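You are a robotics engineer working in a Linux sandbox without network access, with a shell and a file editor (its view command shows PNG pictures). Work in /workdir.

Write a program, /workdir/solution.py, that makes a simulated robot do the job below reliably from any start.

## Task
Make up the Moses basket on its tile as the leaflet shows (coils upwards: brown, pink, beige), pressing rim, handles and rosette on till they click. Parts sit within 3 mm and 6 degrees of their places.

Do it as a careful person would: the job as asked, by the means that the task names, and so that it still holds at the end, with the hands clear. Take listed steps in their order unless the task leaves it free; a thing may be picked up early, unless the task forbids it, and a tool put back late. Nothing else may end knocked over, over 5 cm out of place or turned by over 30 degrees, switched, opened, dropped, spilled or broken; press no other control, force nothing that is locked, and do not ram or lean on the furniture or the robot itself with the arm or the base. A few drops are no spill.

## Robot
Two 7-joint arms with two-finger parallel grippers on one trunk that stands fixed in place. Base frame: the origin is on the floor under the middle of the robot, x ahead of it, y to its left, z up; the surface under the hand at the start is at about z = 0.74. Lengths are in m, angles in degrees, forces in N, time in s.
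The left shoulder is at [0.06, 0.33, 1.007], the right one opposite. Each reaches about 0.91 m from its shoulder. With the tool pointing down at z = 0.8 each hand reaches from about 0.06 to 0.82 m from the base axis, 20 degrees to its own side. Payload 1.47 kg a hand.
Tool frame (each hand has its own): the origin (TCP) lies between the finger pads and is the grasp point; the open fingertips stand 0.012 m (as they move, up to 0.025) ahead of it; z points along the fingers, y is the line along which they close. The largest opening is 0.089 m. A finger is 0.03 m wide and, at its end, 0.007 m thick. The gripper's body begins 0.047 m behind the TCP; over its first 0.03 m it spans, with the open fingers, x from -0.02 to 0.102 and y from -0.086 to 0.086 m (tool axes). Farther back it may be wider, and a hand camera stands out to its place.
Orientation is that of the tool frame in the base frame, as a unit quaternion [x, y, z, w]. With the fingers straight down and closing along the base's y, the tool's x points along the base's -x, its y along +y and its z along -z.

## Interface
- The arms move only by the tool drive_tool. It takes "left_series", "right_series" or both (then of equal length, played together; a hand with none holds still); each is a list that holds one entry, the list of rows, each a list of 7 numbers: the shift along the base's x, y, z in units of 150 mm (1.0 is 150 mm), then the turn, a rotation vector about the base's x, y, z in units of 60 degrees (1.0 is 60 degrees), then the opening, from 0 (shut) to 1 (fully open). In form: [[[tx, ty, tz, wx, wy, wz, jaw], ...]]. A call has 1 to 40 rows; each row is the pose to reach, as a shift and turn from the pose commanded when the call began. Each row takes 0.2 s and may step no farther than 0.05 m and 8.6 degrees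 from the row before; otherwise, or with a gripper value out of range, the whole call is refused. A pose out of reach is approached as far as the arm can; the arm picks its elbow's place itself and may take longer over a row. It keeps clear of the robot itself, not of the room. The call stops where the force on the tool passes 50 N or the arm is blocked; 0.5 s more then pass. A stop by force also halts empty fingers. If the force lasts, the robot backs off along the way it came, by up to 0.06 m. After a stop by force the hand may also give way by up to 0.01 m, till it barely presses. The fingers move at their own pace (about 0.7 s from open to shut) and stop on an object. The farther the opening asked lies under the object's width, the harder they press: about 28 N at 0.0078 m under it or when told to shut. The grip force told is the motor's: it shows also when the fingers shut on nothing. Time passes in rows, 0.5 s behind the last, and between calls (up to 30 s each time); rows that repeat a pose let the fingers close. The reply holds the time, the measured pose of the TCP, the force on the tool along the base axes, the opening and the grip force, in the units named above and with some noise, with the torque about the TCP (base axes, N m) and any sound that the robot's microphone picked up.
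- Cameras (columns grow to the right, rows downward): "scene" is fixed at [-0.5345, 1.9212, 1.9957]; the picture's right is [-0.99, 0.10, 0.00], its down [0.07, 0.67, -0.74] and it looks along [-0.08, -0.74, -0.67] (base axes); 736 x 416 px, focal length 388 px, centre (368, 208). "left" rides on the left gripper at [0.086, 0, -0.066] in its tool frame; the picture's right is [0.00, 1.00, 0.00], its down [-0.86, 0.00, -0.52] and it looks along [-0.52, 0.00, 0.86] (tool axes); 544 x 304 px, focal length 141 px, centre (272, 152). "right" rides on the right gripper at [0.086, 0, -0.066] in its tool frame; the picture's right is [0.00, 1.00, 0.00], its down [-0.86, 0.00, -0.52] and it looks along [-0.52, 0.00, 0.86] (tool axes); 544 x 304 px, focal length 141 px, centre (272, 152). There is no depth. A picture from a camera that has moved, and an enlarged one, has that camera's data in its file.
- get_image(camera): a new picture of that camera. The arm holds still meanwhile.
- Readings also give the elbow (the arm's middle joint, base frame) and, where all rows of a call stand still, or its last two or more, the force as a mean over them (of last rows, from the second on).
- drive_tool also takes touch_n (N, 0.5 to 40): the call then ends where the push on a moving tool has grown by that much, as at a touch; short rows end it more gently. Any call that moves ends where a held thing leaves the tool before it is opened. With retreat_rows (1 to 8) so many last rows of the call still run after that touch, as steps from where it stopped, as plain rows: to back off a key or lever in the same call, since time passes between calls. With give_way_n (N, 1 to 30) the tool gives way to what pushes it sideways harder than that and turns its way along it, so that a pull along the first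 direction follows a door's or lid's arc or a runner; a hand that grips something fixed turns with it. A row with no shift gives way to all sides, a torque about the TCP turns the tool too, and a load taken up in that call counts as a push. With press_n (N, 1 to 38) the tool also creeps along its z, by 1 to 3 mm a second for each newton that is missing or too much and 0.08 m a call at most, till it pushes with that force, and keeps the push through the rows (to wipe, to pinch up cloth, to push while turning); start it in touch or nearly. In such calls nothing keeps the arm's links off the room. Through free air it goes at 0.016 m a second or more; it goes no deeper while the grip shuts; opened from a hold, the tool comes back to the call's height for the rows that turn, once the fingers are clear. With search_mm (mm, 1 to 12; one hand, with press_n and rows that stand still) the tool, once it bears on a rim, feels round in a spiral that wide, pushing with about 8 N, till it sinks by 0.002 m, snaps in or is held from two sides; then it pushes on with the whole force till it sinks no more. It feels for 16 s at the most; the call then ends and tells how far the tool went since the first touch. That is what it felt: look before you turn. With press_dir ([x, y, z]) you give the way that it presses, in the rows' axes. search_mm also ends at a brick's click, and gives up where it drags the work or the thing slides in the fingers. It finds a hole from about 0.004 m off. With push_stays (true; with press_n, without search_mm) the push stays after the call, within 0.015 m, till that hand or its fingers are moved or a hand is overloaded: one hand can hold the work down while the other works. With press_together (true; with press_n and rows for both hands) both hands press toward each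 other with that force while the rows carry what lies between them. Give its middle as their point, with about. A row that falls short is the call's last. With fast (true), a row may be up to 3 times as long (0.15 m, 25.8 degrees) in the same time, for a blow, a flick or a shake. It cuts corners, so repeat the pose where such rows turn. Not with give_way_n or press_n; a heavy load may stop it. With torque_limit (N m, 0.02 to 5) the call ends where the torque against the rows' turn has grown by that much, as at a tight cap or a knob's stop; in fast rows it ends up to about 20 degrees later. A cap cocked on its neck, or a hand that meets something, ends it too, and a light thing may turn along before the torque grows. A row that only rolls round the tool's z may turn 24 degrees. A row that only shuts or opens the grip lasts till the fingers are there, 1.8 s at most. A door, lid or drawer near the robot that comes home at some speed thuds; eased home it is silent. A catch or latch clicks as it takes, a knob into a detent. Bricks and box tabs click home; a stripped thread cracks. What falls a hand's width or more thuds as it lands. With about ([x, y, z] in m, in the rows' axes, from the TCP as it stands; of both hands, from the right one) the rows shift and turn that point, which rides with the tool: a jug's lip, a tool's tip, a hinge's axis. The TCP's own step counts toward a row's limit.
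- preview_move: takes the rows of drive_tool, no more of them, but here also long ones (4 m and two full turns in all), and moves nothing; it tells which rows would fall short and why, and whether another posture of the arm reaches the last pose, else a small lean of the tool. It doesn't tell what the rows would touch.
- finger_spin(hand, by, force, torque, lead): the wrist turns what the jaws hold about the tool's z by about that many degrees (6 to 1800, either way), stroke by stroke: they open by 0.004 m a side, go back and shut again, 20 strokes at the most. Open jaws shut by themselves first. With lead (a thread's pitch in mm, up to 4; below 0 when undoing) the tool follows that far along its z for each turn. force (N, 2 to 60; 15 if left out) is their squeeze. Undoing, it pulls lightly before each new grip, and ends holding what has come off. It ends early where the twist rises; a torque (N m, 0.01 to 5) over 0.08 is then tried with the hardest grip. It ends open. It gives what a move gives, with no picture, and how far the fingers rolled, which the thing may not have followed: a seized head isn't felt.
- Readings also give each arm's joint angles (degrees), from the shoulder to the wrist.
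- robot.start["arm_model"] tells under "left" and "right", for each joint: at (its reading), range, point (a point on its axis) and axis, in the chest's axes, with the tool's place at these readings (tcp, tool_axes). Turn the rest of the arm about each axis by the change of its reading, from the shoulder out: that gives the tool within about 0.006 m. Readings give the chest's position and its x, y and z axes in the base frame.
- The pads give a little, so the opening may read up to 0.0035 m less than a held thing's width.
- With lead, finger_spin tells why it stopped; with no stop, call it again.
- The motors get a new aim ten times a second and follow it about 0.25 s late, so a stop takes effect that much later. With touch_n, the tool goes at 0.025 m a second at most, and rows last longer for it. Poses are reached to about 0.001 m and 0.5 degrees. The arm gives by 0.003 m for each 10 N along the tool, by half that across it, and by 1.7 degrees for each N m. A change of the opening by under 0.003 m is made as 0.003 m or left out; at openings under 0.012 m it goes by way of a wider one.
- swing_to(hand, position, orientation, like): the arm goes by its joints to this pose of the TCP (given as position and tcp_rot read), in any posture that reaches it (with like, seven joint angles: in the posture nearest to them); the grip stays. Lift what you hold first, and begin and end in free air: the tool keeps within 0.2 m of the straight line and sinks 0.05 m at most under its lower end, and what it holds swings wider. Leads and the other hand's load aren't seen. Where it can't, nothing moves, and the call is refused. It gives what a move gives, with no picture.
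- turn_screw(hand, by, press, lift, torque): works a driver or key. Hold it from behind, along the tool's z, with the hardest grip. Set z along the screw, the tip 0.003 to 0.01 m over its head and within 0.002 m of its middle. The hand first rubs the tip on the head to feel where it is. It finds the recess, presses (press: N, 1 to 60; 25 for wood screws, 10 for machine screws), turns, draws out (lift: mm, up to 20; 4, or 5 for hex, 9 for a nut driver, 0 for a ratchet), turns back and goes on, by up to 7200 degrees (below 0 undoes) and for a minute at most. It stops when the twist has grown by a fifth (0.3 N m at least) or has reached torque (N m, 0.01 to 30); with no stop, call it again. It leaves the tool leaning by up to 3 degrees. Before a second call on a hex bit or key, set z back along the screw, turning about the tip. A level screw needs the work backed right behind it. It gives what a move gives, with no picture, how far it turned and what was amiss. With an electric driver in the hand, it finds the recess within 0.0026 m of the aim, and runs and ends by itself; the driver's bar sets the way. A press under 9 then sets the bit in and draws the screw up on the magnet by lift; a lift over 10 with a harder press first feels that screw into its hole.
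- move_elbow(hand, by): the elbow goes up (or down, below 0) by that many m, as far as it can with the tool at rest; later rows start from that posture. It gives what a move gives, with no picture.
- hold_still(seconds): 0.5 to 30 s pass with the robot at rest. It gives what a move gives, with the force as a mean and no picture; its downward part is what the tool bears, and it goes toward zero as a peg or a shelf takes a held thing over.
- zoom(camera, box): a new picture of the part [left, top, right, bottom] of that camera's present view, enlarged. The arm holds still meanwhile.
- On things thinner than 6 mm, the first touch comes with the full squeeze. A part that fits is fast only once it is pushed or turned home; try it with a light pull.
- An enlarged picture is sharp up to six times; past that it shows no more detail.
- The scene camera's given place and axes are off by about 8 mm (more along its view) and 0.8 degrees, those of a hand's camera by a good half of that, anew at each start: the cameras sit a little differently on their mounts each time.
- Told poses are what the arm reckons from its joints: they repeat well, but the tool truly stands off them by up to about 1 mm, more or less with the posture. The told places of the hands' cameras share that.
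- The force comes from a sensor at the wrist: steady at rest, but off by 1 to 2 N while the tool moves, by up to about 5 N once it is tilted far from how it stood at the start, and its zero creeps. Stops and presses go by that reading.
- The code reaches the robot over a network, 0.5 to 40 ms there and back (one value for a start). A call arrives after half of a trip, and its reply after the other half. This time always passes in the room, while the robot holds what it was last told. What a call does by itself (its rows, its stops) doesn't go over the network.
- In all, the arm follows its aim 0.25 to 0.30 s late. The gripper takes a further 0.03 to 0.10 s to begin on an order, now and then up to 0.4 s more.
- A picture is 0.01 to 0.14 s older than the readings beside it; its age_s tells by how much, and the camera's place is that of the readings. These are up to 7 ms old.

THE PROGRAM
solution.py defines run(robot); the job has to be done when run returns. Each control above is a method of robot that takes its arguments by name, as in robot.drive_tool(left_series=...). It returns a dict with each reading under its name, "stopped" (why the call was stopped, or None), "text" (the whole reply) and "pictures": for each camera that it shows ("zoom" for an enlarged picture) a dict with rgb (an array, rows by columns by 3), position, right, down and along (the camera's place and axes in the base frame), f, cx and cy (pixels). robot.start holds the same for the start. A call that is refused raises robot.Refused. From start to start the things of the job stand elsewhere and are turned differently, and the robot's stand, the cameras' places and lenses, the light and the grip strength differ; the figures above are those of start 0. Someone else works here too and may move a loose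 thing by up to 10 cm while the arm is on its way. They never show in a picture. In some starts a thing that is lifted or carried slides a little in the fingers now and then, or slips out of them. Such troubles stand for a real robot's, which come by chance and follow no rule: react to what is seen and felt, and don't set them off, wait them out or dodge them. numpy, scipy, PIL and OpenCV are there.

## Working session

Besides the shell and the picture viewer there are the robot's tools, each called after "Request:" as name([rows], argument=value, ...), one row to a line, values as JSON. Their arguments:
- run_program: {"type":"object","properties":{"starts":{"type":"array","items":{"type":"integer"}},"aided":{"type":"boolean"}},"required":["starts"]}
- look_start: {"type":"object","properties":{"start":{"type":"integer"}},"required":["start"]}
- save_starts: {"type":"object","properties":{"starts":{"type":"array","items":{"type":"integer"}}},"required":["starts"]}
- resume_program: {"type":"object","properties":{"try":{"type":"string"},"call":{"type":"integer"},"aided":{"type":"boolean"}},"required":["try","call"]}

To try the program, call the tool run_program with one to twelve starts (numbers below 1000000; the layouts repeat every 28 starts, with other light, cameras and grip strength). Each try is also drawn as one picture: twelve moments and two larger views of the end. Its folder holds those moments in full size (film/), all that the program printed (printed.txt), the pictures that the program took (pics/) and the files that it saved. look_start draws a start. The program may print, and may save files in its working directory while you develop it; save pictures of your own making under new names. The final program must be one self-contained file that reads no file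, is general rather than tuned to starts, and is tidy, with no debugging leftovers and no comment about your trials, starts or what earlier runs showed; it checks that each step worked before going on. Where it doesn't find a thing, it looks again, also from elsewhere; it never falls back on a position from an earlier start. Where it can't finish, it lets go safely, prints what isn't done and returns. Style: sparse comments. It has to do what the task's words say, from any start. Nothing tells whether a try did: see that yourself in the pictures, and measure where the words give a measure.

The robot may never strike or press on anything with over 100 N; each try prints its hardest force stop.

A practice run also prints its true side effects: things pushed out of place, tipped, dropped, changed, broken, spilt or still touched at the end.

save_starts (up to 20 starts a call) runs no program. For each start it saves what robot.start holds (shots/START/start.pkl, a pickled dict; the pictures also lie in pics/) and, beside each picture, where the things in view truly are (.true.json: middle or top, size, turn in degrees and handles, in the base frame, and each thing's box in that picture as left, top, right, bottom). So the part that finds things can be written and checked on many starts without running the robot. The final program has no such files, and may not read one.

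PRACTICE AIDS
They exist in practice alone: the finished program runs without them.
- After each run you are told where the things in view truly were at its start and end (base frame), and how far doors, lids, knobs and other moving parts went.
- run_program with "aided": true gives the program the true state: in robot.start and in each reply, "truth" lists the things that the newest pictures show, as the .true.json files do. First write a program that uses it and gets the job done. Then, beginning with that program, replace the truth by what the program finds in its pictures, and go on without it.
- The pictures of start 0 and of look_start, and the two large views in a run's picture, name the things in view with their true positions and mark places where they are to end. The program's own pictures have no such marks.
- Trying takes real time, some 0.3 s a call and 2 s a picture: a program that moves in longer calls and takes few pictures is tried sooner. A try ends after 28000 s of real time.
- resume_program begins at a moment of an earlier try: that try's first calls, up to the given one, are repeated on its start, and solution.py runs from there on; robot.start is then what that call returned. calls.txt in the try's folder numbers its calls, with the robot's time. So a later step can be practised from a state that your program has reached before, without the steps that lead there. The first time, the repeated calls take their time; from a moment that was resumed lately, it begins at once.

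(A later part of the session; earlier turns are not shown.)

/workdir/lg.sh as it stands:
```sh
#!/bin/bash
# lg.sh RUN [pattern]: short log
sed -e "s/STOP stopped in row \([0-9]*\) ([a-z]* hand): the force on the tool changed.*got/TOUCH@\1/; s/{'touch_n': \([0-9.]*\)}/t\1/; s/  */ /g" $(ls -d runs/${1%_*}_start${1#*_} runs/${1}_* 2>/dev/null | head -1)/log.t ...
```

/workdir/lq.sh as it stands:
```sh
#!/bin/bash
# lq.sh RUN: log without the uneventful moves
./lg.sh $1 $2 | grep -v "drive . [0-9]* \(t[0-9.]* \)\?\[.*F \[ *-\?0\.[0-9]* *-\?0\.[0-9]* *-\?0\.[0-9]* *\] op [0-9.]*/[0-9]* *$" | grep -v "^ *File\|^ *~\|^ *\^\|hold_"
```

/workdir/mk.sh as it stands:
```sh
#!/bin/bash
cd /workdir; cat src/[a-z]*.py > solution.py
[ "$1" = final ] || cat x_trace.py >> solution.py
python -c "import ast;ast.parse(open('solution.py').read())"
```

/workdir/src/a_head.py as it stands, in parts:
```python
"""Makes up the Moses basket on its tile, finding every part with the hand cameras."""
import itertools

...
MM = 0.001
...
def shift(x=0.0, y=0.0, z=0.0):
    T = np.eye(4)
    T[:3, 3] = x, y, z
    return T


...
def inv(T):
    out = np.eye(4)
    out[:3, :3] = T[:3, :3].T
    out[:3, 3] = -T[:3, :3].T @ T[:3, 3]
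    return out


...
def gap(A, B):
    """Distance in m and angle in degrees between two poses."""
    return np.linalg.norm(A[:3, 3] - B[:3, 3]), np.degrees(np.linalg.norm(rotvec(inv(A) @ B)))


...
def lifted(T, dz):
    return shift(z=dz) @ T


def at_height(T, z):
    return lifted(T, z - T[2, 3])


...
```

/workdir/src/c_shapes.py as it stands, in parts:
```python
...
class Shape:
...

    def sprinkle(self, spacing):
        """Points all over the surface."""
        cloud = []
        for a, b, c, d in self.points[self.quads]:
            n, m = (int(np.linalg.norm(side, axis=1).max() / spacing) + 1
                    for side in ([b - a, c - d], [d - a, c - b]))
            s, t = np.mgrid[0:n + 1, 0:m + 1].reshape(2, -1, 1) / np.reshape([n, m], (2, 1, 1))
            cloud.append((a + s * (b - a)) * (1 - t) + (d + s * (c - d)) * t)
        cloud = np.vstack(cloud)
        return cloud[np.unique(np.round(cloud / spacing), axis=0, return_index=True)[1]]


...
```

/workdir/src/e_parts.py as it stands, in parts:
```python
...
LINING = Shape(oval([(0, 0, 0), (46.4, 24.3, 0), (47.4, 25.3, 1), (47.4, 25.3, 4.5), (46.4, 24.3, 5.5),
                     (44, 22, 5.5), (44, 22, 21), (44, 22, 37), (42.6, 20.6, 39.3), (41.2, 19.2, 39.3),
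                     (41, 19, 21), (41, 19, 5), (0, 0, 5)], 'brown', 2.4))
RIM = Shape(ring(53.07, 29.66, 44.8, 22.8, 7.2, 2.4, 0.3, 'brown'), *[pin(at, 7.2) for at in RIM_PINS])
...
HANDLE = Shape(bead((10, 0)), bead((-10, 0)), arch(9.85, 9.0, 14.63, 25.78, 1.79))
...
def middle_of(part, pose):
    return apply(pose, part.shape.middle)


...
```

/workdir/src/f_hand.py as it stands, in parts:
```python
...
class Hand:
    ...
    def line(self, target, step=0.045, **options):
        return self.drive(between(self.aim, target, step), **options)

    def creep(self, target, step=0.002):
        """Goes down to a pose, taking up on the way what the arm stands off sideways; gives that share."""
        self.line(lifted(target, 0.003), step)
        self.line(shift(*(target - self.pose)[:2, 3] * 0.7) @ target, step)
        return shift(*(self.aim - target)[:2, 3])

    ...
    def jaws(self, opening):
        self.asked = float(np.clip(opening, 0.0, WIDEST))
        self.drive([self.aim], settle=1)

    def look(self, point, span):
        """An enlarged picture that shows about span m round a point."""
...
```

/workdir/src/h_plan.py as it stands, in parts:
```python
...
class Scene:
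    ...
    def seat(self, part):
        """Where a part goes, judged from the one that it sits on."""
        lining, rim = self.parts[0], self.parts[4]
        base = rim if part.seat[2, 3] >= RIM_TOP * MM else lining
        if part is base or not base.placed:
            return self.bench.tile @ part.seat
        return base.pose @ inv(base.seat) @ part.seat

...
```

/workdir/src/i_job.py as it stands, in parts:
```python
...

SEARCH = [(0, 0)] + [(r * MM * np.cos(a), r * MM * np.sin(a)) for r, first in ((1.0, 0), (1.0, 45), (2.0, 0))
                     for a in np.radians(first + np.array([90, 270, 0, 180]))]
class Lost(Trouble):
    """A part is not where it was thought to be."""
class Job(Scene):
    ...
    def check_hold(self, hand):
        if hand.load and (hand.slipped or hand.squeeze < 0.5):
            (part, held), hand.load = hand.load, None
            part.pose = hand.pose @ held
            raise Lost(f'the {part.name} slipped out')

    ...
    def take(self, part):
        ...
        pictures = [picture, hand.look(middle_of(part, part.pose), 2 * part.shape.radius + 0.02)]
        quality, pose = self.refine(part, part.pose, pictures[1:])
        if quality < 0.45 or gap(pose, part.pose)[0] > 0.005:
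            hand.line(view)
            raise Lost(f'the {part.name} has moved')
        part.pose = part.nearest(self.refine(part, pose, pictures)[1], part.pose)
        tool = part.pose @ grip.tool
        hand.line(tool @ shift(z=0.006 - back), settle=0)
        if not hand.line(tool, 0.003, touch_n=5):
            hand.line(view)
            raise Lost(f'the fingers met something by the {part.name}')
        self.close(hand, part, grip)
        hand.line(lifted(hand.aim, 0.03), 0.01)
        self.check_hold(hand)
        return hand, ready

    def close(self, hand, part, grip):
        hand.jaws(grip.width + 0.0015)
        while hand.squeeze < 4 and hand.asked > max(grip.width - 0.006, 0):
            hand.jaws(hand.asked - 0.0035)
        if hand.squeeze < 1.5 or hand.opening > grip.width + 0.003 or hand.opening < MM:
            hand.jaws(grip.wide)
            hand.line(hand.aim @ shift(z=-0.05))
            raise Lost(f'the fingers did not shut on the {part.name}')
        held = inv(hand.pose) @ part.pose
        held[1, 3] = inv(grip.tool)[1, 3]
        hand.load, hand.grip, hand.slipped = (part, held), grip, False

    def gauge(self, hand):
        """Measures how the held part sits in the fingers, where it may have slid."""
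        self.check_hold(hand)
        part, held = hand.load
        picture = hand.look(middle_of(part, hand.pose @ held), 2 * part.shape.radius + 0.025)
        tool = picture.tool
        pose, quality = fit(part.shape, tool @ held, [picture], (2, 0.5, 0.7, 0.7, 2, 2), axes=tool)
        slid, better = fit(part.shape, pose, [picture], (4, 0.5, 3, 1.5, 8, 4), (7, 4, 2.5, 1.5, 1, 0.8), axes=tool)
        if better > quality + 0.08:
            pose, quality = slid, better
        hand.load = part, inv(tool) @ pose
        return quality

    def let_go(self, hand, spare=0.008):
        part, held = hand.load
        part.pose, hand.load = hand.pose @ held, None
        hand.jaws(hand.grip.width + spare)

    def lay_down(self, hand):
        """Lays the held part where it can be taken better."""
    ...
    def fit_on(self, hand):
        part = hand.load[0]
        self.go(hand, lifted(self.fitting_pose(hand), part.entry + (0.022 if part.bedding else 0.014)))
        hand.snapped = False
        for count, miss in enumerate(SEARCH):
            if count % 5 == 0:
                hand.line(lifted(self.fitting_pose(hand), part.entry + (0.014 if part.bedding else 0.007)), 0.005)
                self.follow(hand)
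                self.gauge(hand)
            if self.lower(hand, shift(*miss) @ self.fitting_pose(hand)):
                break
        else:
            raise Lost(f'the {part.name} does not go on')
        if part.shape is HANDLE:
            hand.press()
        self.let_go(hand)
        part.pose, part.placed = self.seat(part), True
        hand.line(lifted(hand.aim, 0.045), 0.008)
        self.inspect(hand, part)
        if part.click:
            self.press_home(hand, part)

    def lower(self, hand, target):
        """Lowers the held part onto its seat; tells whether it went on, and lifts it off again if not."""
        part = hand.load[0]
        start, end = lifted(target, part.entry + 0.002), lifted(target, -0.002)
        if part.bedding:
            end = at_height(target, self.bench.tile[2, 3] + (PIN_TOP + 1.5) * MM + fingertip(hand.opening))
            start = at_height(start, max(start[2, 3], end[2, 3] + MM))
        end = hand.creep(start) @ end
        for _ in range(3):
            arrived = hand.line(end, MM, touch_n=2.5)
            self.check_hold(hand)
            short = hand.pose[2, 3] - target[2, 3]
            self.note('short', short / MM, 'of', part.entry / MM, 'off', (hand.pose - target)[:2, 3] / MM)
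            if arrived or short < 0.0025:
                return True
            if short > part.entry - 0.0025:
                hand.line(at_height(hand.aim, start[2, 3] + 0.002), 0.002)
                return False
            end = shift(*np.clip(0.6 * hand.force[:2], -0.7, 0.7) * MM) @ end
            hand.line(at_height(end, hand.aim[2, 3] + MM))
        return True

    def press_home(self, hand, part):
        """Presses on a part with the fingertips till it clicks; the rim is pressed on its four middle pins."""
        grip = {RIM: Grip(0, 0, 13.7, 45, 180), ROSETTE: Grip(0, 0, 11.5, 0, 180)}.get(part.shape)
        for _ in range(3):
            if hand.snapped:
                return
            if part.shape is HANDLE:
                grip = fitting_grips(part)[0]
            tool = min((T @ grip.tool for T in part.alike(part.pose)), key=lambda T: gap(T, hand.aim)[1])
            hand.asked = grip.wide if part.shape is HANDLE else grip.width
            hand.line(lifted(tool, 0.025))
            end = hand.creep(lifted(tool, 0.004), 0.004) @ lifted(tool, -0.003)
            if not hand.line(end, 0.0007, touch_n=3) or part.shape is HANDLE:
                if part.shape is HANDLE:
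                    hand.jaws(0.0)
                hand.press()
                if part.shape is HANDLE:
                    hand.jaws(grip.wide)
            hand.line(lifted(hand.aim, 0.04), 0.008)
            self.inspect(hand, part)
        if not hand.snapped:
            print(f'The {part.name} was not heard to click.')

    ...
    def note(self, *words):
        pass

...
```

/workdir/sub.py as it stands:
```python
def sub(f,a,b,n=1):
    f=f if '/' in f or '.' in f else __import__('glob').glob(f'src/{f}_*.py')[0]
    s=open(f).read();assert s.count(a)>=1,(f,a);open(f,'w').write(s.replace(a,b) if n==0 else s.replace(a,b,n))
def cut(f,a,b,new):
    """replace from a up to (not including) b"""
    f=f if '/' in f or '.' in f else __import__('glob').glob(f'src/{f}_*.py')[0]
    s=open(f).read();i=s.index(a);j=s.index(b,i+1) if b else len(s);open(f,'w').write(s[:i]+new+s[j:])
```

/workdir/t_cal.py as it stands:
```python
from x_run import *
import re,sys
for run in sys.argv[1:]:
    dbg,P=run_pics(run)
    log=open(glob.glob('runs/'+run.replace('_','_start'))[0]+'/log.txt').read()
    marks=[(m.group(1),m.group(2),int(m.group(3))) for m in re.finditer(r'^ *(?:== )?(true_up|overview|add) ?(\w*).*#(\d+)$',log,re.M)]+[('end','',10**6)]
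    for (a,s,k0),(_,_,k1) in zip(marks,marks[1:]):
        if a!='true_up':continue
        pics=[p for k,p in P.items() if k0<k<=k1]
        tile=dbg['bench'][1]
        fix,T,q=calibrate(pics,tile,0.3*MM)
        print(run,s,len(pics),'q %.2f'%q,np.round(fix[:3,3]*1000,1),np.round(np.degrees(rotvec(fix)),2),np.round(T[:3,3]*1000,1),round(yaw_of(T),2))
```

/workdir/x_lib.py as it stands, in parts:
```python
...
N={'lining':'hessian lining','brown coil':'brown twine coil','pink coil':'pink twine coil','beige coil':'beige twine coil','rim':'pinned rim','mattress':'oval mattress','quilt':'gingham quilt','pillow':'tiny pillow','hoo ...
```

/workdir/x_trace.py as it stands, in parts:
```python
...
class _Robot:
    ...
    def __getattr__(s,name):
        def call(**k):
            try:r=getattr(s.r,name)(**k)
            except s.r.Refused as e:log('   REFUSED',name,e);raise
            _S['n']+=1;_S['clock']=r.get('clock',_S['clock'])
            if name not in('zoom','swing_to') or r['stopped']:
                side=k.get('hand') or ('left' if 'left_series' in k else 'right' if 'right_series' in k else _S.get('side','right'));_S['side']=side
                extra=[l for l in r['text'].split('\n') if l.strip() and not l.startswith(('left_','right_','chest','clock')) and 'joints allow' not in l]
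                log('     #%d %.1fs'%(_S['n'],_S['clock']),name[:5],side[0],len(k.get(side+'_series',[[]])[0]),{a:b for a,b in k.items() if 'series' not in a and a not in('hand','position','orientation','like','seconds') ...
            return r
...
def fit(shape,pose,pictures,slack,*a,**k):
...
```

```bash
cd /workdir && for r in 024_10 024_3 024_1 024_6; do echo "--- $r"; ./lg.sh $r | grep "^== add\|drive . 2 \|slipped\|left the tool" | sed -e 's/\[.*F/F/' | cut -c1-110 | grep -v "op 88" | head -70; done
```

```text
--- 024_10
== add lining #64
 #72 135.5s drive l 2 F [0.2 0. 0.5] op 44.7/0 
 #73 136.5s drive l 2 F [-0.2 -0.3 0.6] op 42.9/2 
 #74 137.4s drive l 2 F [-0.8 -0.1 2.3] op 39.1/4 
 #111 186.3s drive l 2 F [ 0. -0.1 0. ] op 52.5/0 
== add brown coil #115
 #124 205.1s drive r 2 F [0.1 0. 0.1] op 55.7/0 
 #125 206.0s drive r 2 F [0.1 0.1 0.1] op 53.6/5 
 #140 229.1s drive r 2 F [ 0.4 0.1 -0.3] op 61.2/0 
== add pink coil #145
 #154 248.1s drive l 2 F [0.1 0.3 0. ] op 56.8/0 
 #155 249.0s drive l 2 F [-0.1 0.2 0.1] op 55.1/6 
 #157 255.8s drive l 27 F [ 0.1 0.1 -0.2] op 52.8/0 STOP stopped in row 22 (left hand): the held thing left th
 NOTE LOST the pink coil slipped out
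 #195 321.3s drive r 2 F [0.2 0.2 0.1] op 56.8/0 
 #196 322.3s drive r 2 F [0. 0.1 0.3] op 55.7/6 
 #212 346.9s drive r 2 F [0.1 0.1 0. ] op 63.2/0 
== add beige coil #217
 #225 363.6s drive r 2 F [ 0.1 0.1 -0.1] op 58.9/0 
 #226 364.6s drive r 2 F [0. 0.1 0. ] op 57.1/5 
 #242 389.9s drive r 2 F [ 0.2 0.1 -0.3] op 64.7/0 
== add rim #247
 #255 408.6s drive r 2 F [ 0. -0.2 0. ] op 60.9/0 
 #256 410.1s drive r 2 F [0.2 0. 0.4] op 57.7/2 
 #257 411.3s drive r 2 F [-0.1 0. 1. ] op 54.5/2 
 #258 412.4s drive r 2 F [ 0.2 -0.2 1. ] op 51.6/4 
 #264 429.2s drive r 2 F [ 0.1 0.2 -0.1] op 67.3/0 
 #273 444.2s drive r 2 F [ 0. -0.2 0. ] op 60.9/0 
 #274 445.1s drive r 2 F [ 0. -0.2 0.3] op 57.7/2 
 #275 446.3s drive r 2 F [-0.1 -0.2 0.9] op 54.5/2 
 #276 447.4s drive r 2 F [-0.1 -0.2 0.9] op 51.3/5 
 #287 465.8s drive r 2 F [ 0.1 -0.2 0. ] op 67.6/0 
 #309 498.7s drive r 8 F [0.1 0.1 0.2] op 44.7/0 STOP stopped in row 3 (right hand): the held thing left the t
== add mattress #313
 #322 516.6s drive l 2 F [0.2 0. 0. ] op 37.1/0 
 #323 518.1s drive l 2 F [ 0.3 -0.2 0. ] op 35.7/4 
 #324 519.0s drive l 2 F [ 0.2 -0.1 0.1] op 35.7/15 
 #334 533.7s drive l 2 F [ 0. -0.1 -0.4] op 44.4/0 
== add quilt #339
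 #348 552.2s drive r 2 F [ 0.2 -0.1 0.2] op 46.7/0 
 #349 553.1s drive r 2 F [ 0.2 -0.1 0.4] op 45.5/3 
 #350 554.3s drive r 2 F [0.1 0. 0.4] op 45.5/14 
 #355 566.8s drive r 2 F [ 0.3 -0.1 0.1] op 53.1/0 
 #363 578.6s drive r 2 F [0.3 0. 0.1] op 33.9/0 
 #364 579.5s drive r 2 F [0.4 0.1 0. ] op 32.5/3 
 #365 580.7s drive r 2 F [0.4 0.1 0.2] op 32.5/15 
 #376 596.2s drive r 2 F [0.3 0. 0.1] op 40.3/0 
== add pillow #381
 #390 615.6s drive l 2 F [-0.2 0. -0.6] op 26.1/0 
 #391 616.6s drive l 2 F [-0.3 -0.2 -0.6] op 24.4/4 
 #392 617.7s drive l 2 F [-0.3 -0.2 -0.5] op 24.4/15 
 #403 634.6s drive l 2 F [ 0. -0.1 -0.1] op 32.8/0 
== add hood #408
 #417 654.6s drive r 2 F [0.2 0.2 0.2] op 56.0/0 
 #418 655.5s drive r 2 F [0.3 0.2 0.3] op 54.8/5 
 #436 681.4s drive r 2 F [0.1 0. 0. ] op 62.9/0 
== add first handle #441
 #449 698.6s drive r 2 F [-0.1 0.2 0.3] op 29.6/0 
 #450 699.5s drive r 2 F [-0.6 0.1 2.6] op 26.1/16 
 #451 700.3s drive r 6 F [0. 0.1 0.3] op 26.4/0 STOP stopped in row 2 (right hand): the held thing left the to
 NOTE LOST the first handle slipped out
 #491 751.0s drive r 2 F [0.1 0.3 0.4] op 29.9/0 
 #492 751.9s drive r 2 F [0. 0.2 0.8] op 28.1/19 
 #495 759.1s drive r 26 F [-0.5 0.1 0.2] op 26.1/0 STOP stopped in row 24 (right hand): the held thing left th
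 NOTE LOST the first handle slipped out
 #537 813.9s drive l 2 F [ 0.1 -0.3 0. ] op 29.6/0 
 #538 815.1s drive l 2 F [ 0.5 -0.2 0.3] op 28.4/0 STOP stopped in row 2 (left hand): the held thing left the 
 #539 817.1s drive l 2 F [ 0.3 -0.5 0.6] op 22.9/1 STOP stopped in row 2 (left hand): the held thing left the 
 #540 818.2s drive l 2 F [ 0.2 -0.7 0.9] op 22.9/17 
 #545 828.5s drive l 2 F [ 0. -0.4 -0.4] op 36.8/0 
--- 024_3
== add lining #64
 #71 131.5s drive l 2 F [-0.2 -0.7 -0.1] op 44.8/0 
 #72 132.4s drive l 2 F [-0.5 -0.6 0.9] op 42.4/1 
 #73 133.6s drive l 2 F [-0.7 -0.7 1.1] op 39.7/3 
 #74 134.5s drive l 2 F [-1. -0.4 2. ] op 37.3/7 
 #141 232.7s drive l 2 F [ 0. -0.2 0.4] op 51.6/0 
 #154 258.5s drive r 2 F [0. 0.1 0. ] op 45.6/0 
 #155 259.5s drive r 2 F [0.1 0. 0.5] op 42.1/1 
 #156 260.6s drive r 2 F [0. 0.1 1.2] op 39.7/3 
 #157 261.8s drive r 2 F [-0.4 -0.4 2.8] op 37.3/6 
 #175 292.2s drive r 2 F [-0.2 0.4 -0.2] op 52.1/0 
== add brown coil #179
 #186 306.1s drive r 2 F [-0.1 0.3 -0.3] op 54.8/0 
 #187 307.1s drive r 2 F [-0.1 0.1 -0.1] op 53.7/4 
--- 024_1
== add lining #64
 #73 136.9s drive r 2 F [0. 0.2 0.2] op 44.9/0 
 #74 137.9s drive r 2 F [0.1 0.1 0.8] op 42.9/2 
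 #75 139.1s drive r 2 F [-0.8 -0.6 2.7] op 39.9/4 
 #76 140.2s drive r 2 F [0. 0. 2.6] op 37.6/7 
 #85 154.6s drive r 2 F [0.1 0.3 0. ] op 52.5/0 
== add brown coil #89
 #97 171.0s drive r 2 F [0.3 0.1 0.1] op 54.8/0 
 #98 172.0s drive r 2 F [ 0. 0.1 -0.1] op 53.5/4 
 #114 201.2s drive r 2 F [0.1 0.4 0.1] op 61.1/0 
== add pink coil #119
 #128 220.7s drive l 2 F [-0.1 0.1 0.4] op 56.8/0 
 #129 221.6s drive l 2 F [-0.2 0.2 0.5] op 55.1/6 
 #134 230.9s drive l 2 F [-0.2 0.1 0.4] op 63.4/0 
 #144 248.1s drive r 2 F [0. 0.3 0.2] op 56.8/0 
 #145 249.1s drive r 2 F [-0.1 0.3 0.1] op 55.1/6 
 #161 277.8s drive r 2 F [0.1 0.3 0.1] op 63.4/0 
== add beige coil #166
 #174 294.3s drive r 2 F [0.1 0.4 0.1] op 58.7/0 
 #175 295.2s drive r 2 F [-0.3 0.5 0.2] op 57.1/6 
 #219 357.1s drive r 2 F [-0.2 0.6 0. ] op 64.7/0 
== add rim #224
 #317 512.7s drive r 2 F [0.9 0.7 5.1] op 11.9/1 
 #318 513.8s drive r 2 F [0.6 0.7 5.2] op 8.3/2 
 #319 515.5s drive r 2 F [0.6 0.5 6.1] op 3.6/2 
 #320 521.3s drive r 2 F [0.6 0.5 6. ] op 3.6/2 
 #325 532.4s drive r 2 F [0.5 0.5 0.1] op 18.8/0 
 #371 601.7s drive r 2 F [1.3 0.9 4.4] op 12.9/0 
 #372 603.2s drive r 2 F [0. 0.1 6.4] op 7.6/0 
 #373 604.7s drive r 2 F [0. 0.2 6.1] op 5.6/0 
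 #374 605.9s drive r 2 F [0.8 0.3 7.3] op 2.6/24 
 #379 617.0s drive r 2 F [0.4 0.6 0.8] op 18.8/0 
 #387 629.4s drive r 2 F [0.4 0.7 0.5] op 60.7/0 
 #388 630.4s drive r 2 F [0.2 0.6 0.6] op 52.8/14 
 #389 631.0s drive r 6 F [0.6 0.9 0.6] op 57.8/2 STOP stopped in row 2 (right hand): the held thing left the t
 NOTE LOST the rim slipped out
 #429 692.1s drive r 2 F [0.8 0.9 0.8] op 60.4/0 
 #430 693.0s drive r 2 F [1. 0.9 1. ] op 58.4/1 
 #431 694.2s drive r 2 F [0.9 1. 1.8] op 54.1/2 
 #432 695.4s drive r 2 F [0.6 0.9 1.8] op 51.5/4 
 #437 704.0s drive r 2 F [0.9 0.7 0.8] op 67.7/0 
 #445 713.8s drive r 2 F [0.6 0.6 0.7] op 60.4/0 
 #446 715.3s drive r 2 F [0.6 0.7 0.7] op 57.8/2 
 #447 716.5s drive r 2 F [0.6 0.8 1.5] op 54.5/2 
 #448 717.5s drive r 2 F [0.6 0.8 1.6] op 51.2/5 
--- 024_6
== add lining #64
 #71 128.2s drive l 2 F [0.2 0.3 0. ] op 44.8/0 
 #72 129.2s drive l 2 F [0.1 0.3 0.6] op 42.8/1 
 #73 130.4s drive l 2 F [-0.3 0.1 1.4] op 38.8/3 
 #74 131.4s drive l 2 F [-1.3 0.2 3. ] op 36.5/7 
 #87 150.9s drive l 2 F [-0.3 0.1 0.1] op 52.4/0 
== add brown coil #91
 #100 169.0s drive r 2 F [-0.2 0.1 0.6] op 54.7/0 
 #101 170.0s drive r 2 F [-0.1 0.2 0.6] op 53.6/5 
 #116 193.8s drive r 2 F [-0.2 -0.8 0. ] op 61.2/0 
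== add pink coil #121
 #130 213.9s drive l 2 F [ 0. -0.1 0.1] op 56.8/0 
 #131 214.9s drive l 2 F [ 0. -0.1 0.2] op 55.3/6 
 #147 239.7s drive l 2 F [-0.3 0.3 0. ] op 63.3/0 
== add beige coil #152
 #199 323.0s drive r 2 F [-0.1 0.1 0.2] op 58.7/0 
 #200 324.0s drive r 2 F [ 0.1 -0.1 0. ] op 57.2/5 
 #224 360.2s drive r 2 F [ 0. -0.4 0.1] op 64.8/0 
== add rim #229
 #242 397.8s drive l 2 F [0.1 0. 1.3] op 13.7/4 
 #243 399.0s drive l 2 F [-0.2 0.1 -0.1] op 22.4/0 
 #288 481.7s drive l 2 F [-0.2 0.2 1.1] op 13.1/2 
 #289 482.7s drive l 2 F [-0.8 0.5 2.1] op 12.0/10 
 #295 500.1s drive l 2 F [0.1 0.1 0. ] op 18.1/0 
 #303 514.1s drive l 2 F [ 0.2 0.2 -0.1] op 60.8/0 
 #304 515.1s drive l 2 F [0.1 0.3 0.3] op 57.6/1 
 #305 516.3s drive l 2 F [ 0.3 -0.2 1. ] op 53.6/3 
 #306 517.5s drive l 2 F [-1.1 0.4 2.8] op 51.7/5 
 #314 536.9s drive l 2 F [-0.1 0.1 0.1] op 67.3/0 
 #322 547.3s drive l 2 F [-0.1 0.4 -0.1] op 60.8/0 
 #323 548.3s drive l 2 F [-0.1 0.2 0.2] op 57.6/2 
 #324 549.5s drive l 2 F [-0.1 0.2 1.1] op 53.6/3 
 #325 550.7s drive l 2 F [-0.5 0.6 2.5] op 51.7/5 
 #333 567.7s drive l 2 F [-0.5 0.4 -0.3] op 67.3/0 
 #341 577.7s drive l 2 F [-0.2 0.1 0.3] op 60.8/0 
 #342 578.7s drive l 2 F [-0.2 0.2 0.4] op 57.6/1 
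 #343 579.9s drive l 2 F [-0.1 -0.2 1.8] op 54.0/4 
 #344 581.1s drive l 2 F [-0.4 0. 2.7] op 51.7/5 
 #352 598.1s drive l 2 F [-0.2 0.2 0.3] op 67.3/0 
 #360 608.7s drive l 2 F [-0.1 0.2 -0.1] op 60.8/0 
 #361 609.7s drive l 2 F [-0.2 0. 0.4] op 57.6/2 
 #362 610.9s drive l 2 F [-0.1 0.3 1.1] op 53.6/3 
 #363 612.1s drive l 2 F [-0.7 0.3 2.8] op 51.7/6 
 #371 629.1s drive l 2 F [-0.2 0.2 0. ] op 67.3/0 
 #379 639.5s drive l 2 F [-0.3 0. 0.1] op 60.8/0 
 #380 640.5s drive l 2 F [0.1 0.2 0.5] op 57.6/1 
 #381 641.6s drive l 2 F [-0.3 0.2 1.5] op 53.6/3 
 #382 642.8s drive l 2 F [-0.2 0.4 3. ] op 51.7/6 
 #390 660.3s drive l 2 F [-0.1 0.4 0.4] op 67.3/0 
 #398 670.6s drive l 2 F [-0.3 0.3 0.2] op 60.8/0 
 #399 671.6s drive l 2 F [-0.1 0.2 0.7] op 57.6/2 
 #400 672.8s drive l 2 F [-0.4 0.2 1.4] op 53.6/3 
 #401 674.0s drive l 2 F [-0.9 0.4 2.8] op 51.7/5 
```

```bash
cd /workdir
cat > /tmp/e.py <<'E'
import sys;sys.path.insert(0,'/workdir')
from sub import *
sub('c','''    def sprinkle(self, spacing):''','''    def squashed(self, share):
        shape = copy.copy(self)
        shape.points = self.points * (1, share, 1)
        return shape

    def sprinkle(self, spacing):''')
sub('a','import itertools','import copy\nimport itertools')
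cut('i','    def close(self, hand, part, grip):','    def let_go(','''    def close(self, hand, part, grip):
        """Shuts the fingers lightly, since the lining and the rim give."""
        for under in (-0.0015, 0.002, 0.0055):
            hand.jaws(grip.width - under)
            if hand.squeeze > HOLDING and under > 0:
                break
        if hand.squeeze < HOLDING or hand.opening > grip.width + 0.003 or hand.opening < MM:
            hand.jaws(grip.wide)
            hand.line(hand.aim @ shift(z=-0.05))
            raise Lost(f'the fingers did not shut on the {part.name}')
        held = inv(hand.pose) @ part.pose
        held[1, 3] = inv(grip.tool)[1, 3]
        hand.load, hand.grip, hand.slipped = (part, held), grip, False

    def gauge(self, hand):
        """Measures how the held part sits in the fingers, where it may have slid."""
        self.check_hold(hand)
        part, held = hand.load
        shape, others = part.shape, [(p.shape, p.pose) for p in self.parts if p.placed]
        if shape in (LINING, RIM) and hand.grip.width > 0.04:
            shape = shape.squashed(min(1.0, hand.opening / hand.grip.width))
        picture = hand.look(middle_of(part, hand.pose @ held), 2 * shape.radius + 0.025)
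        tool = picture.tool
        pose, quality = fit(shape, tool @ held, [picture], (2, 0.5, 0.7, 0.7, 2, 2), others=others, axes=tool)
        slid, better = fit(shape, pose, [picture], (4, 0.5, 3, 1.5, 8, 4), (7, 4, 2.5, 1.5, 1, 0.8), others, axes=tool)
        if better > max(quality + 0.08, 0.65):
            pose, quality = slid, better
        hand.load = part, inv(tool) @ pose
        return quality

''')
sub('i','hand.squeeze < 0.5','hand.squeeze < HOLDING / 2')
sub('i','SEARCH = ','HOLDING = 0.7\nSEARCH = ')
sub('i','''        if not hand.line(tool, 0.003, touch_n=5):
            hand.line(view)
            raise Lost(f'the fingers met something by the {part.name}')
''','''        if part.shape is HANDLE:
            hand.line(lifted(tool, 0.002), 0.003, touch_n=3)
            hand.line(lifted(tool, -0.004), 0.6 * MM, touch_n=2)
        else:
            hand.line(tool, 0.003, touch_n=5)
        if gap(hand.pose, tool)[0] > 0.005 or hand.pose[2, 3] > tool[2, 3] + 0.0015:
            hand.line(view)
            raise Lost(f'the fingers met something by the {part.name}')
''')
cut('i','        end = hand.creep(start) @ end','    def press_home(','''        arrived = hand.line(hand.creep(start) @ end, MM, touch_n=2.0)
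        self.check_hold(hand)
        if arrived and not part.bedding:
            self.gauge(hand)
        short = (hand.pose @ hand.load[1])[2, 3] - self.seat(part)[2, 3]
        self.note('short', round(short / MM, 1), 'of', round(part.entry / MM, 1), 'off', (hand.pose - target)[:2, 3] / MM)
        if short < part.entry - 0.0025 or (arrived and part.bedding):
            return True
        hand.line(at_height(hand.aim, start[2, 3] + 0.002), 0.002)
        return False

''')
sub('x_trace.py',"'op %.1f/%.0f'","'op %.1f/%.1f'")
sub('lq.sh','op [0-9.]*/[0-9]* *','op [0-9.]*/[0-9.]* *')
E
python /tmp/e.py && ./mk.sh && cat t_plan.py truth.py && timeout 550 python t_plan.py 2>&1 | tail -40
```

```text
from x_lib import *
exec(''.join(open(f).read() for f in sorted(glob.glob('/workdir/src/[f-h]*.py'))))
class R: pass
def scene(s):
    r=R();r.start=pickle.load(open(f'shots/{s}/start.pkl','rb'));tr=truth(s);c=tr['small marble tile']['centre']
    sc=Scene([Hand(r,'right'),Hand(r,'left')])
    bx=.085 if c[0]<.57 else .07
    sc.bench=Bench(level(c[0]+bx,c[1],.749,-90),level(c[0],c[1],.759,-90));tr=dict(tr)
    for p in sc.parts:
        k=[k for k in tr if k.startswith(N[p.name])]
        if k:
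            t=tr.pop(k[0]);p.pose=sc.bench.rest(p,np.array(t['centre'][:2]),t['yaw']);p.tt=t['tilt']
    return sc
if __name__=='__main__':
  for s in map(int,sys.argv[1:]):
    sc=scene(s);out=[];t=time.time()
    for p in sc.parts:
        if p.pose is not None:
            w=sc.plan(p)
            out.append(p.name[:5]+':'+('NONE(%.2f %.2f t%.0f/%d)'%(*p.pose[:2,3],tilt_of(p.pose),p.tt) if w is None else w[0].side[0].upper()+('' if w[3] else '~%d/%.0f'%(w[2].pitch,w[2].width*1000))))
        p.pose=sc.seat(p);p.placed=True
    print(s,' '.join(out),'%.0fs'%(time.time()-t),flush=True)
import json,glob
def truth(s):
    d={}
    for c in ('scene','left','right'):
        for t in json.load(open(f'shots/{s}/pics/000_{c}.true.json'))['things']:
            k=t['name']
            if k=='twine handle':
                k+=' %.3f %.3f'%tuple(t['centre'][:2])
            d[k]=t
    return d
if __name__=='__main__':
    import collections,pickle
    by=collections.defaultdict(list)
    for s in range(28):
        for k,t in truth(s).items(): by[t['name']].append((s,t))
    for n,l in by.items():
        print(n,len(l))
        for s,t in l: print('  ',s,t['centre'],t['size'] if s==l[0][0] or t['size']!=l[0][1]['size'] else '',t['yaw'],t['tilt'],t['foot_top_z'],{k:v for k,v in t.items() if k not in('name','centre','size','yaw','tilt','foot_top_z','box')} or '')
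```

Request:
run_program(starts=[0,1,2,3,5,6,11,12,13,14])

```text
start 0: the program ran to its end; ended at 818 s after 454 calls; force stops 0; side effects: none; picture: runs/025_start0/film.png
truly, at the start (base frame, m): hessian lining middle [0.446, 0.109, 0.765], turned -47.0 degrees; brown twine coil middle [0.484, -0.508, 0.75], turned 140.0 degrees; pink twine coil middle [0.614, 0.074, 0.753], turned 75.0 degrees; beige twine coil middle [0.62, -0.305, 0.753], turned -90.0 degrees; oval mattress middle [0.73, 0.018, 0.758], turned 96.0 degrees; tiny pillow middle [0.63, 0.17, 0.754], turned -70.0 degrees; gingham quilt middle [0.715, -0.332, 0.753], turned 136.0 degrees; gingham hood middle [0.633, -0.507, 0.765], turned 90.0 degrees; pinned rim middle [0.689, -0.08, 0.756], turned -179.0 degrees; twine handle middle [0.404, -0.081, 0.743], turned -174.0 degrees; twine handle middle [0.533, -0.283, 0.752], turned 96.0 degrees; small marble tile middle [0.55, -0.13, 0.756], turned -90.0 degrees; green project board middle [0.635, -0.13, 0.747], turned -90.0 degrees
truly, at the end (base frame, m): hessian lining middle [0.551, -0.129, 0.778], turned 90.0 degrees; brown twine coil middle [0.484, -0.508, 0.75], turned 140.0 degrees; pink twine coil middle [0.614, 0.074, 0.753], turned 75.0 degrees; beige twine coil middle [0.62, -0.305, 0.753], turned -90.0 degrees; oval mattress middle [0.73, 0.018, 0.758], turned 96.0 degrees; tiny pillow middle [0.63, 0.17, 0.754], turned -70.0 degrees; gingham quilt middle [0.715, -0.332, 0.753], turned 136.0 degrees; gingham hood middle [0.633, -0.507, 0.765], turned 90.0 degrees; pinned rim middle [0.689, -0.08, 0.756], turned -179.0 degrees; twine handle middle [0.404, -0.081, 0.743], turned -174.0 degrees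; twine handle middle [0.533, -0.283, 0.752], turned 96.0 degrees; ribbon rosette middle [0.695, 0.181, 0.755], turned -104.0 degrees
Not done: brown coil, pink coil, beige coil, rim, mattress, quilt, pillow, hood, first handle, second handle, rosette - the brown coil could not be fitted

start 1: the program ran to its end; ended at 878 s after 524 calls; force stops 0; side effects: none; picture: runs/025_start1/film.png
truly, at the start (base frame, m): hessian lining middle [0.574, 0.068, 0.768], turned 14.0 degrees; brown twine coil middle [0.42, -0.262, 0.744], turned 97.0 degrees; pink twine coil middle [0.675, 0.045, 0.753], turned -90.0 degrees; beige twine coil middle [0.67, -0.305, 0.753], turned -90.0 degrees; oval mattress middle [0.794, 0.093, 0.758], turned 127.0 degrees; tiny pillow middle [0.63, 0.159, 0.754], turned 149.0 degrees; gingham quilt middle [0.8, -0.159, 0.753], turned 61.0 degrees; gingham hood middle [0.731, -0.374, 0.765], turned -15.0 degrees; pinned rim middle [0.739, -0.077, 0.756], turned -164.0 degrees; twine handle middle [0.596, 0.013, 0.752], turned -173.0 degrees; twine handle middle [0.56, -0.385, 0.752], turned -147.0 degrees; small marble tile middle [0.6, -0.13, 0.756], turned -90.0 degrees; green project board middle [0.685, -0.13, 0.747], turned -90.0 degrees
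truly, at the end (base frame, m): hessian lining middle [0.599, -0.131, 0.778], turned -90.0 degrees; brown twine coil middle [0.599, -0.131, 0.768], turned -90.0 degrees; pink twine coil middle [0.599, -0.131, 0.777], turned 89.0 degrees; beige twine coil middle [0.599, -0.13, 0.786], turned 89.0 degrees; oval mattress middle [0.794, 0.093, 0.758], turned 127.0 degrees; tiny pillow middle [0.63, 0.159, 0.754], turned 149.0 degrees; gingham quilt middle [0.8, -0.159, 0.753], turned 61.0 degrees; gingham hood middle [0.731, -0.374, 0.765], turned -15.0 degrees; pinned rim middle [0.49, 0.039, 0.747], turned -74.0 degrees; twine handle middle [0.596, 0.013, 0.752], turned -173.0 degrees; twine handle middle [0.56, -0.385, 0.752], turned -147.0 degrees
Not done: rim, mattress, quilt, pillow, hood, first handle, second handle, rosette - the rim could not be fitted

start 2: the program ran to its end; ended at 398 s after 218 calls; force stops 0; side effects: moses lining is still touched; picture: runs/025_start2/film.png
truly, at the start (base frame, m): hessian lining middle [0.468, 0.182, 0.767], turned 83.0 degrees; brown twine coil middle [0.347, -0.369, 0.744], turned 64.0 degrees; pink twine coil middle [0.625, -0.005, 0.753], turned -90.0 degrees; beige twine coil middle [0.577, -0.404, 0.753], turned 140.0 degrees; oval mattress middle [0.746, -0.217, 0.758], turned 79.0 degrees; tiny pillow middle [0.7, 0.125, 0.754], turned -124.0 degrees; gingham quilt middle [0.738, -0.118, 0.753], turned 102.0 degrees; gingham hood middle [0.751, -0.427, 0.765], turned -52.0 degrees; pinned rim middle [0.67, -0.18, 0.756], turned -90.0 degrees; twine handle middle [0.543, -0.007, 0.752], turned 72.0 degrees; twine handle middle [0.43, -0.16, 0.743], turned 114.0 degrees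; small marble tile middle [0.55, -0.18, 0.756], turned -90.0 degrees; green project board middle [0.635, -0.18, 0.747], turned -90.0 degrees
truly, at the end (base frame, m): hessian lining middle [0.3, 0.451, 1.054], turned 179.0 degrees; brown twine coil middle [0.347, -0.369, 0.744], turned 64.0 degrees; pink twine coil middle [0.625, -0.005, 0.753], turned -90.0 degrees; beige twine coil middle [0.577, -0.404, 0.753], turned 140.0 degrees; oval mattress middle [0.746, -0.217, 0.758], turned 79.0 degrees; gingham quilt middle [0.738, -0.118, 0.753], turned 102.0 degrees; gingham hood middle [0.751, -0.427, 0.765], turned -52.0 degrees; pinned rim middle [0.67, -0.18, 0.756], turned -90.0 degrees; twine handle middle [0.43, -0.16, 0.743], turned 114.0 degrees
Not done: lining, brown coil, pink coil, beige coil, rim, mattress, quilt, pillow, hood, first handle, second handle, rosette - the lining could not be fitted

start 3: the program ran to its end; ended at 642 s after 375 calls; force stops 0; side effects: none; picture: runs/025_start3/film.png
truly, at the start (base frame, m): hessian lining middle [0.45, 0.221, 0.765], turned -114.0 degrees; brown twine coil middle [0.495, -0.238, 0.753], turned 19.0 degrees; pink twine coil middle [0.671, 0.073, 0.753], turned 2.0 degrees; beige twine coil middle [0.62, -0.205, 0.753], turned -90.0 degrees; oval mattress middle [0.755, -0.049, 0.758], turned -88.0 degrees; tiny pillow middle [0.604, 0.224, 0.754], turned -135.0 degrees; gingham quilt middle [0.721, -0.139, 0.753], turned -175.0 degrees; gingham hood middle [0.675, -0.328, 0.765], turned -116.0 degrees; pinned rim middle [0.67, -0.03, 0.756], turned -90.0 degrees; twine handle middle [0.415, -0.007, 0.743], turned 108.0 degrees; twine handle middle [0.556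, -0.328, 0.752], turned 100.0 degrees; small marble tile middle [0.55, -0.03, 0.756], turned -90.0 degrees
truly, at the end (base frame, m): hessian lining middle [0.55, -0.029, 0.778], turned 91.0 degrees; brown twine coil middle [0.55, -0.029, 0.768], turned -89.0 degrees; pink twine coil middle [0.551, -0.028, 0.796], turned -88.0 degrees; beige twine coil middle [0.62, -0.205, 0.753], turned -90.0 degrees; oval mattress middle [0.755, -0.049, 0.758], turned -88.0 degrees; tiny pillow middle [0.604, 0.224, 0.754], turned -135.0 degrees; gingham quilt middle [0.721, -0.139, 0.753], turned -175.0 degrees; gingham hood middle [0.675, -0.328, 0.765], turned -116.0 degrees; pinned rim middle [0.67, -0.03, 0.756], turned -90.0 degrees; twine handle middle [0.415, -0.007, 0.743], turned 108.0 degrees; twine handle middle [0.556, -0.328, 0.752], turned 100.0 degrees; ribbon rosette middle [0.769, 0.2, 0.755], turned -88.0 degrees
Not done: pink coil, beige coil, rim, mattress, quilt, pillow, hood, first handle, second handle, rosette - the pink coil could not be fitted

start 5: the program ran to its end; ended at 790 s after 509 calls; force stops 0; side effects: none; picture: runs/025_start5/film.png
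truly, at the start (base frame, m): hessian lining middle [0.466, 0.212, 0.759], turned 75.0 degrees; brown twine coil middle [0.488, -0.31, 0.749], turned 14.0 degrees; pink twine coil middle [0.643, 0.128, 0.753], turned -100.0 degrees; beige twine coil middle [0.619, -0.218, 0.753], turned -155.0 degrees; oval mattress middle [0.782, 0.129, 0.758], turned -93.0 degrees; gingham quilt middle [0.816, -0.169, 0.753], turned -95.0 degrees; gingham hood middle [0.742, -0.384, 0.765], turned -153.0 degrees; pinned rim middle [0.738, -0.131, 0.756], turned 75.0 degrees; twine handle middle [0.476, -0.094, 0.743], turned -121.0 degrees; small marble tile middle [0.6, -0.08, 0.756], turned -90.0 degrees
truly, at the end (base frame, m): hessian lining middle [0.599, -0.079, 0.778], turned -90.0 degrees; brown twine coil middle [0.599, -0.079, 0.768], turned -90.0 degrees; pink twine coil middle [0.599, -0.079, 0.777], turned 90.0 degrees; beige twine coil middle [0.6, -0.079, 0.786], turned 91.0 degrees; oval mattress middle [0.6, -0.077, 0.773], turned 91.0 degrees; gingham hood middle [0.6, 0.06, 0.765], turned 29.0 degrees; pinned rim middle [0.599, -0.079, 0.798], turned -90.0 degrees; twine handle middle [0.476, -0.094, 0.743], turned -121.0 degrees
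Not done: hood, first handle, second handle, rosette - the hood keeps moving

start 6: the program ran to its end; ended at 715 s after 417 calls; force stops 0; side effects: moses handle a is still touched; picture: runs/025_start6/film.png
truly, at the start (base frame, m): hessian lining middle [0.504, 0.338, 0.766], turned -8.0 degrees; brown twine coil middle [0.496, -0.188, 0.75], turned -162.0 degrees; pink twine coil middle [0.756, 0.243, 0.753], turned -45.0 degrees; beige twine coil middle [0.674, -0.133, 0.753], turned 77.0 degrees; oval mattress middle [0.611, 0.209, 0.758], turned 89.0 degrees; tiny pillow middle [0.663, 0.369, 0.754], turned 160.0 degrees; gingham quilt middle [0.765, -0.179, 0.753], turned 56.0 degrees; gingham hood middle [0.715, -0.349, 0.765], turned 168.0 degrees; pinned rim middle [0.754, 0.031, 0.756], turned -94.0 degrees; twine handle middle [0.605, 0.291, 0.752], turned 104.0 degrees; twine handle middle [0.577, -0.182, 0.752], turned 124.0 degrees; small marble tile middle [0.6, 0.02, 0.756], turned -90.0 degrees; green project board middle [0.685, 0.02, 0.747], turned -90.0 degrees
truly, at the end (base frame, m): hessian lining middle [0.6, 0.02, 0.778], turned 91.0 degrees; brown twine coil middle [0.6, 0.02, 0.768], turned 91.0 degrees; pink twine coil middle [0.6, 0.02, 0.777], turned 90.0 degrees; beige twine coil middle [0.6, 0.02, 0.786], turned -90.0 degrees; oval mattress middle [0.601, 0.018, 0.773], turned -90.0 degrees; tiny pillow middle [0.599, 0.047, 0.788], turned -88.0 degrees; gingham quilt middle [0.6, 0.011, 0.787], turned -88.0 degrees; gingham hood middle [0.599, 0.058, 0.815], turned -89.0 degrees; pinned rim middle [0.6, 0.02, 0.798], turned -88.0 degrees; twine handle middle [0.292, 0.45, 1.056], turned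 -91.0 degrees; twine handle middle [0.577, -0.182, 0.752], turned 124.0 degrees
Not done: first handle, second handle, rosette - there is no room to lay the first handle down

start 11: the program ran to its end; ended at 626 s after 399 calls; force stops 0; side effects: moses handle b is still touched; picture: runs/025_start11/film.png
truly, at the start (base frame, m): hessian lining middle [0.495, -0.041, 0.765], turned 14.0 degrees; brown twine coil middle [0.497, -0.496, 0.75], turned -172.0 degrees; pink twine coil middle [0.675, -0.005, 0.753], turned -90.0 degrees; beige twine coil middle [0.67, -0.355, 0.753], turned -90.0 degrees; oval mattress middle [0.76, -0.03, 0.758], turned -22.0 degrees; gingham quilt middle [0.774, -0.301, 0.753], turned -13.0 degrees; gingham hood middle [0.682, -0.557, 0.765], turned 48.0 degrees; pinned rim middle [0.77, -0.202, 0.756], turned -110.0 degrees; twine handle middle [0.54, 0.096, 0.752], turned -7.0 degrees; twine handle middle [0.594, -0.289, 0.752], turned -158.0 degrees; small marble tile middle [0.6, -0.18, 0.756], turned -90.0 degrees
truly, at the end (base frame, m): hessian lining middle [0.6, -0.179, 0.778], turned -90.0 degrees; brown twine coil middle [0.6, -0.18, 0.768], turned 90.0 degrees; pink twine coil middle [0.6, -0.179, 0.777], turned 90.0 degrees; beige twine coil middle [0.6, -0.179, 0.786], turned 90.0 degrees; oval mattress middle [0.6, -0.179, 0.773], turned -91.0 degrees; gingham quilt middle [0.599, -0.186, 0.787], turned -91.0 degrees; gingham hood middle [0.6, -0.141, 0.815], turned -90.0 degrees; twine handle middle [0.54, 0.096, 0.752], turned -7.0 degrees; twine handle middle [0.293, -0.38, 1.056], turned -90.0 degrees
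Not done: first handle, second handle, rosette - there is no room to lay the first handle down

start 12: the program ran to its end; ended at 280 s after 146 calls; force stops 0; side effects: none; picture: runs/025_start12/film.png
truly, at the start (base frame, m): hessian lining middle [0.546, 0.224, 0.768], turned -152.0 degrees; brown twine coil middle [0.501, -0.138, 0.75], turned 117.0 degrees; pink twine coil middle [0.675, 0.195, 0.753], turned -90.0 degrees; beige twine coil middle [0.727, -0.059, 0.753], turned -180.0 degrees; oval mattress middle [0.781, 0.202, 0.758], turned 99.0 degrees; tiny pillow middle [0.716, 0.285, 0.754], turned 151.0 degrees; gingham quilt middle [0.64, -0.184, 0.753], turned -117.0 degrees; gingham hood middle [0.762, -0.287, 0.765], turned -122.0 degrees; pinned rim middle [0.757, 0.068, 0.756], turned 158.0 degrees; twine handle middle [0.525, 0.019, 0.751], turned 89.0 degrees; twine handle middle [0.539, -0.337, 0.752], turned -178.0 degrees; small marble tile middle [0.6, 0.02, 0.756], turned -90.0 degrees; green project board middle [0.685, 0.02, 0.747], turned -90.0 degrees
truly, at the end (base frame, m): hessian lining middle [0.6, 0.02, 0.778], turned 90.0 degrees; brown twine coil middle [0.515, -0.081, 0.751], turned -91.0 degrees; pink twine coil middle [0.675, 0.195, 0.753], turned -90.0 degrees; beige twine coil middle [0.727, -0.059, 0.753], turned -180.0 degrees; oval mattress middle [0.781, 0.202, 0.758], turned 99.0 degrees; tiny pillow middle [0.716, 0.285, 0.754], turned 151.0 degrees; gingham quilt middle [0.64, -0.184, 0.753], turned -117.0 degrees; gingham hood middle [0.762, -0.287, 0.765], turned -122.0 degrees; pinned rim middle [0.757, 0.068, 0.756], turned 158.0 degrees; twine handle middle [0.489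, 0.11, 0.743], turned 81.0 degrees; twine handle middle [0.539, -0.337, 0.752], turned -178.0 degrees
Not done: brown coil, pink coil, beige coil, rim, mattress, quilt, pillow, hood, first handle, second handle, rosette - the brown coil keeps moving

start 13: the program ran to its end; ended at 1020 s after 667 calls; force stops 0; side effects: moses handle b is still touched; picture: runs/025_start13/film.png
truly, at the start (base frame, m): hessian lining middle [0.599, 0.284, 0.768], turned -177.0 degrees; brown twine coil middle [0.552, -0.222, 0.753], turned 42.0 degrees; pink twine coil middle [0.675, 0.095, 0.753], turned -90.0 degrees; beige twine coil middle [0.67, -0.255, 0.753], turned -90.0 degrees; oval mattress middle [0.758, 0.027, 0.758], turned -138.0 degrees; gingham quilt middle [0.709, -0.143, 0.753], turned -28.0 degrees; gingham hood middle [0.629, -0.355, 0.765], turned -104.0 degrees; pinned rim middle [0.797, -0.147, 0.756], turned -82.0 degrees; twine handle middle [0.41, -0.079, 0.743], turned -142.0 degrees; twine handle middle [0.526, -0.327, 0.75], turned -6.0 degrees; small marble tile middle [0.6, -0.08, 0.756], turned -90.0 degrees
truly, at the end (base frame, m): hessian lining middle [0.599, -0.079, 0.778], turned -90.0 degrees; brown twine coil middle [0.599, -0.079, 0.768], turned -90.0 degrees; pink twine coil middle [0.599, -0.079, 0.777], turned 89.0 degrees; beige twine coil middle [0.598, -0.079, 0.786], turned 90.0 degrees; oval mattress middle [0.599, -0.078, 0.773], turned 90.0 degrees; tiny pillow middle [0.599, -0.05, 0.79], turned 89.0 degrees; gingham quilt middle [0.597, -0.087, 0.787], turned 91.0 degrees; gingham hood middle [0.598, -0.041, 0.815], turned -90.0 degrees; pinned rim middle [0.599, -0.079, 0.798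], turned -90.0 degrees; twine handle middle [0.625, -0.079, 0.813], turned 90.0 degrees; twine handle middle [0.301, 0.45, 1.056], turned 180.0 degrees
Not done: second handle, rosette - there is no room to lay the second handle down

start 14: the program ran to its end; ended at 1115 s after 758 calls; force stops 0; side effects: none; picture: runs/025_start14/film.png
truly, at the start (base frame, m): hessian lining middle [0.496, 0.116, 0.768], turned 119.0 degrees; brown twine coil middle [0.546, -0.248, 0.753], turned -91.0 degrees; pink twine coil middle [0.625, 0.145, 0.753], turned -90.0 degrees; beige twine coil middle [0.62, -0.205, 0.753], turned -90.0 degrees; oval mattress middle [0.708, 0.162, 0.758], turned 95.0 degrees; tiny pillow middle [0.772, 0.253, 0.754], turned -47.0 degrees; gingham quilt middle [0.689, -0.182, 0.753], turned 20.0 degrees; gingham hood middle [0.7, -0.337, 0.765], turned 8.0 degrees; pinned rim middle [0.715, -0.001, 0.756], turned 10.0 degrees; twine handle middle [0.47, 0.196, 0.749], turned -69.0 degrees; twine handle middle [0.537, -0.346, 0.752], turned 108.0 degrees; small marble tile middle [0.55, -0.03, 0.756], turned -90.0 degrees; green project board middle [0.635, -0.03, 0.747], turned -90.0 degrees
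truly, at the end (base frame, m): hessian lining middle [0.55, -0.029, 0.778], turned -90.0 degrees; brown twine coil middle [0.551, -0.029, 0.768], turned 90.0 degrees; pink twine coil middle [0.551, -0.029, 0.777], turned 90.0 degrees; beige twine coil middle [0.551, -0.029, 0.786], turned 90.0 degrees; oval mattress middle [0.551, -0.03, 0.773], turned -90.0 degrees; gingham quilt middle [0.552, -0.037, 0.787], turned -89.0 degrees; gingham hood middle [0.55, 0.009, 0.815], turned -90.0 degrees; pinned rim middle [0.55, -0.029, 0.798], turned -89.0 degrees; twine handle middle [0.469, 0.196, 0.748], turned -69.0 degrees; twine handle middle [0.537, -0.344, 0.752], turned 111.0 degrees
Not done: first handle, second handle, rosette - the first handle could not be fitted
```

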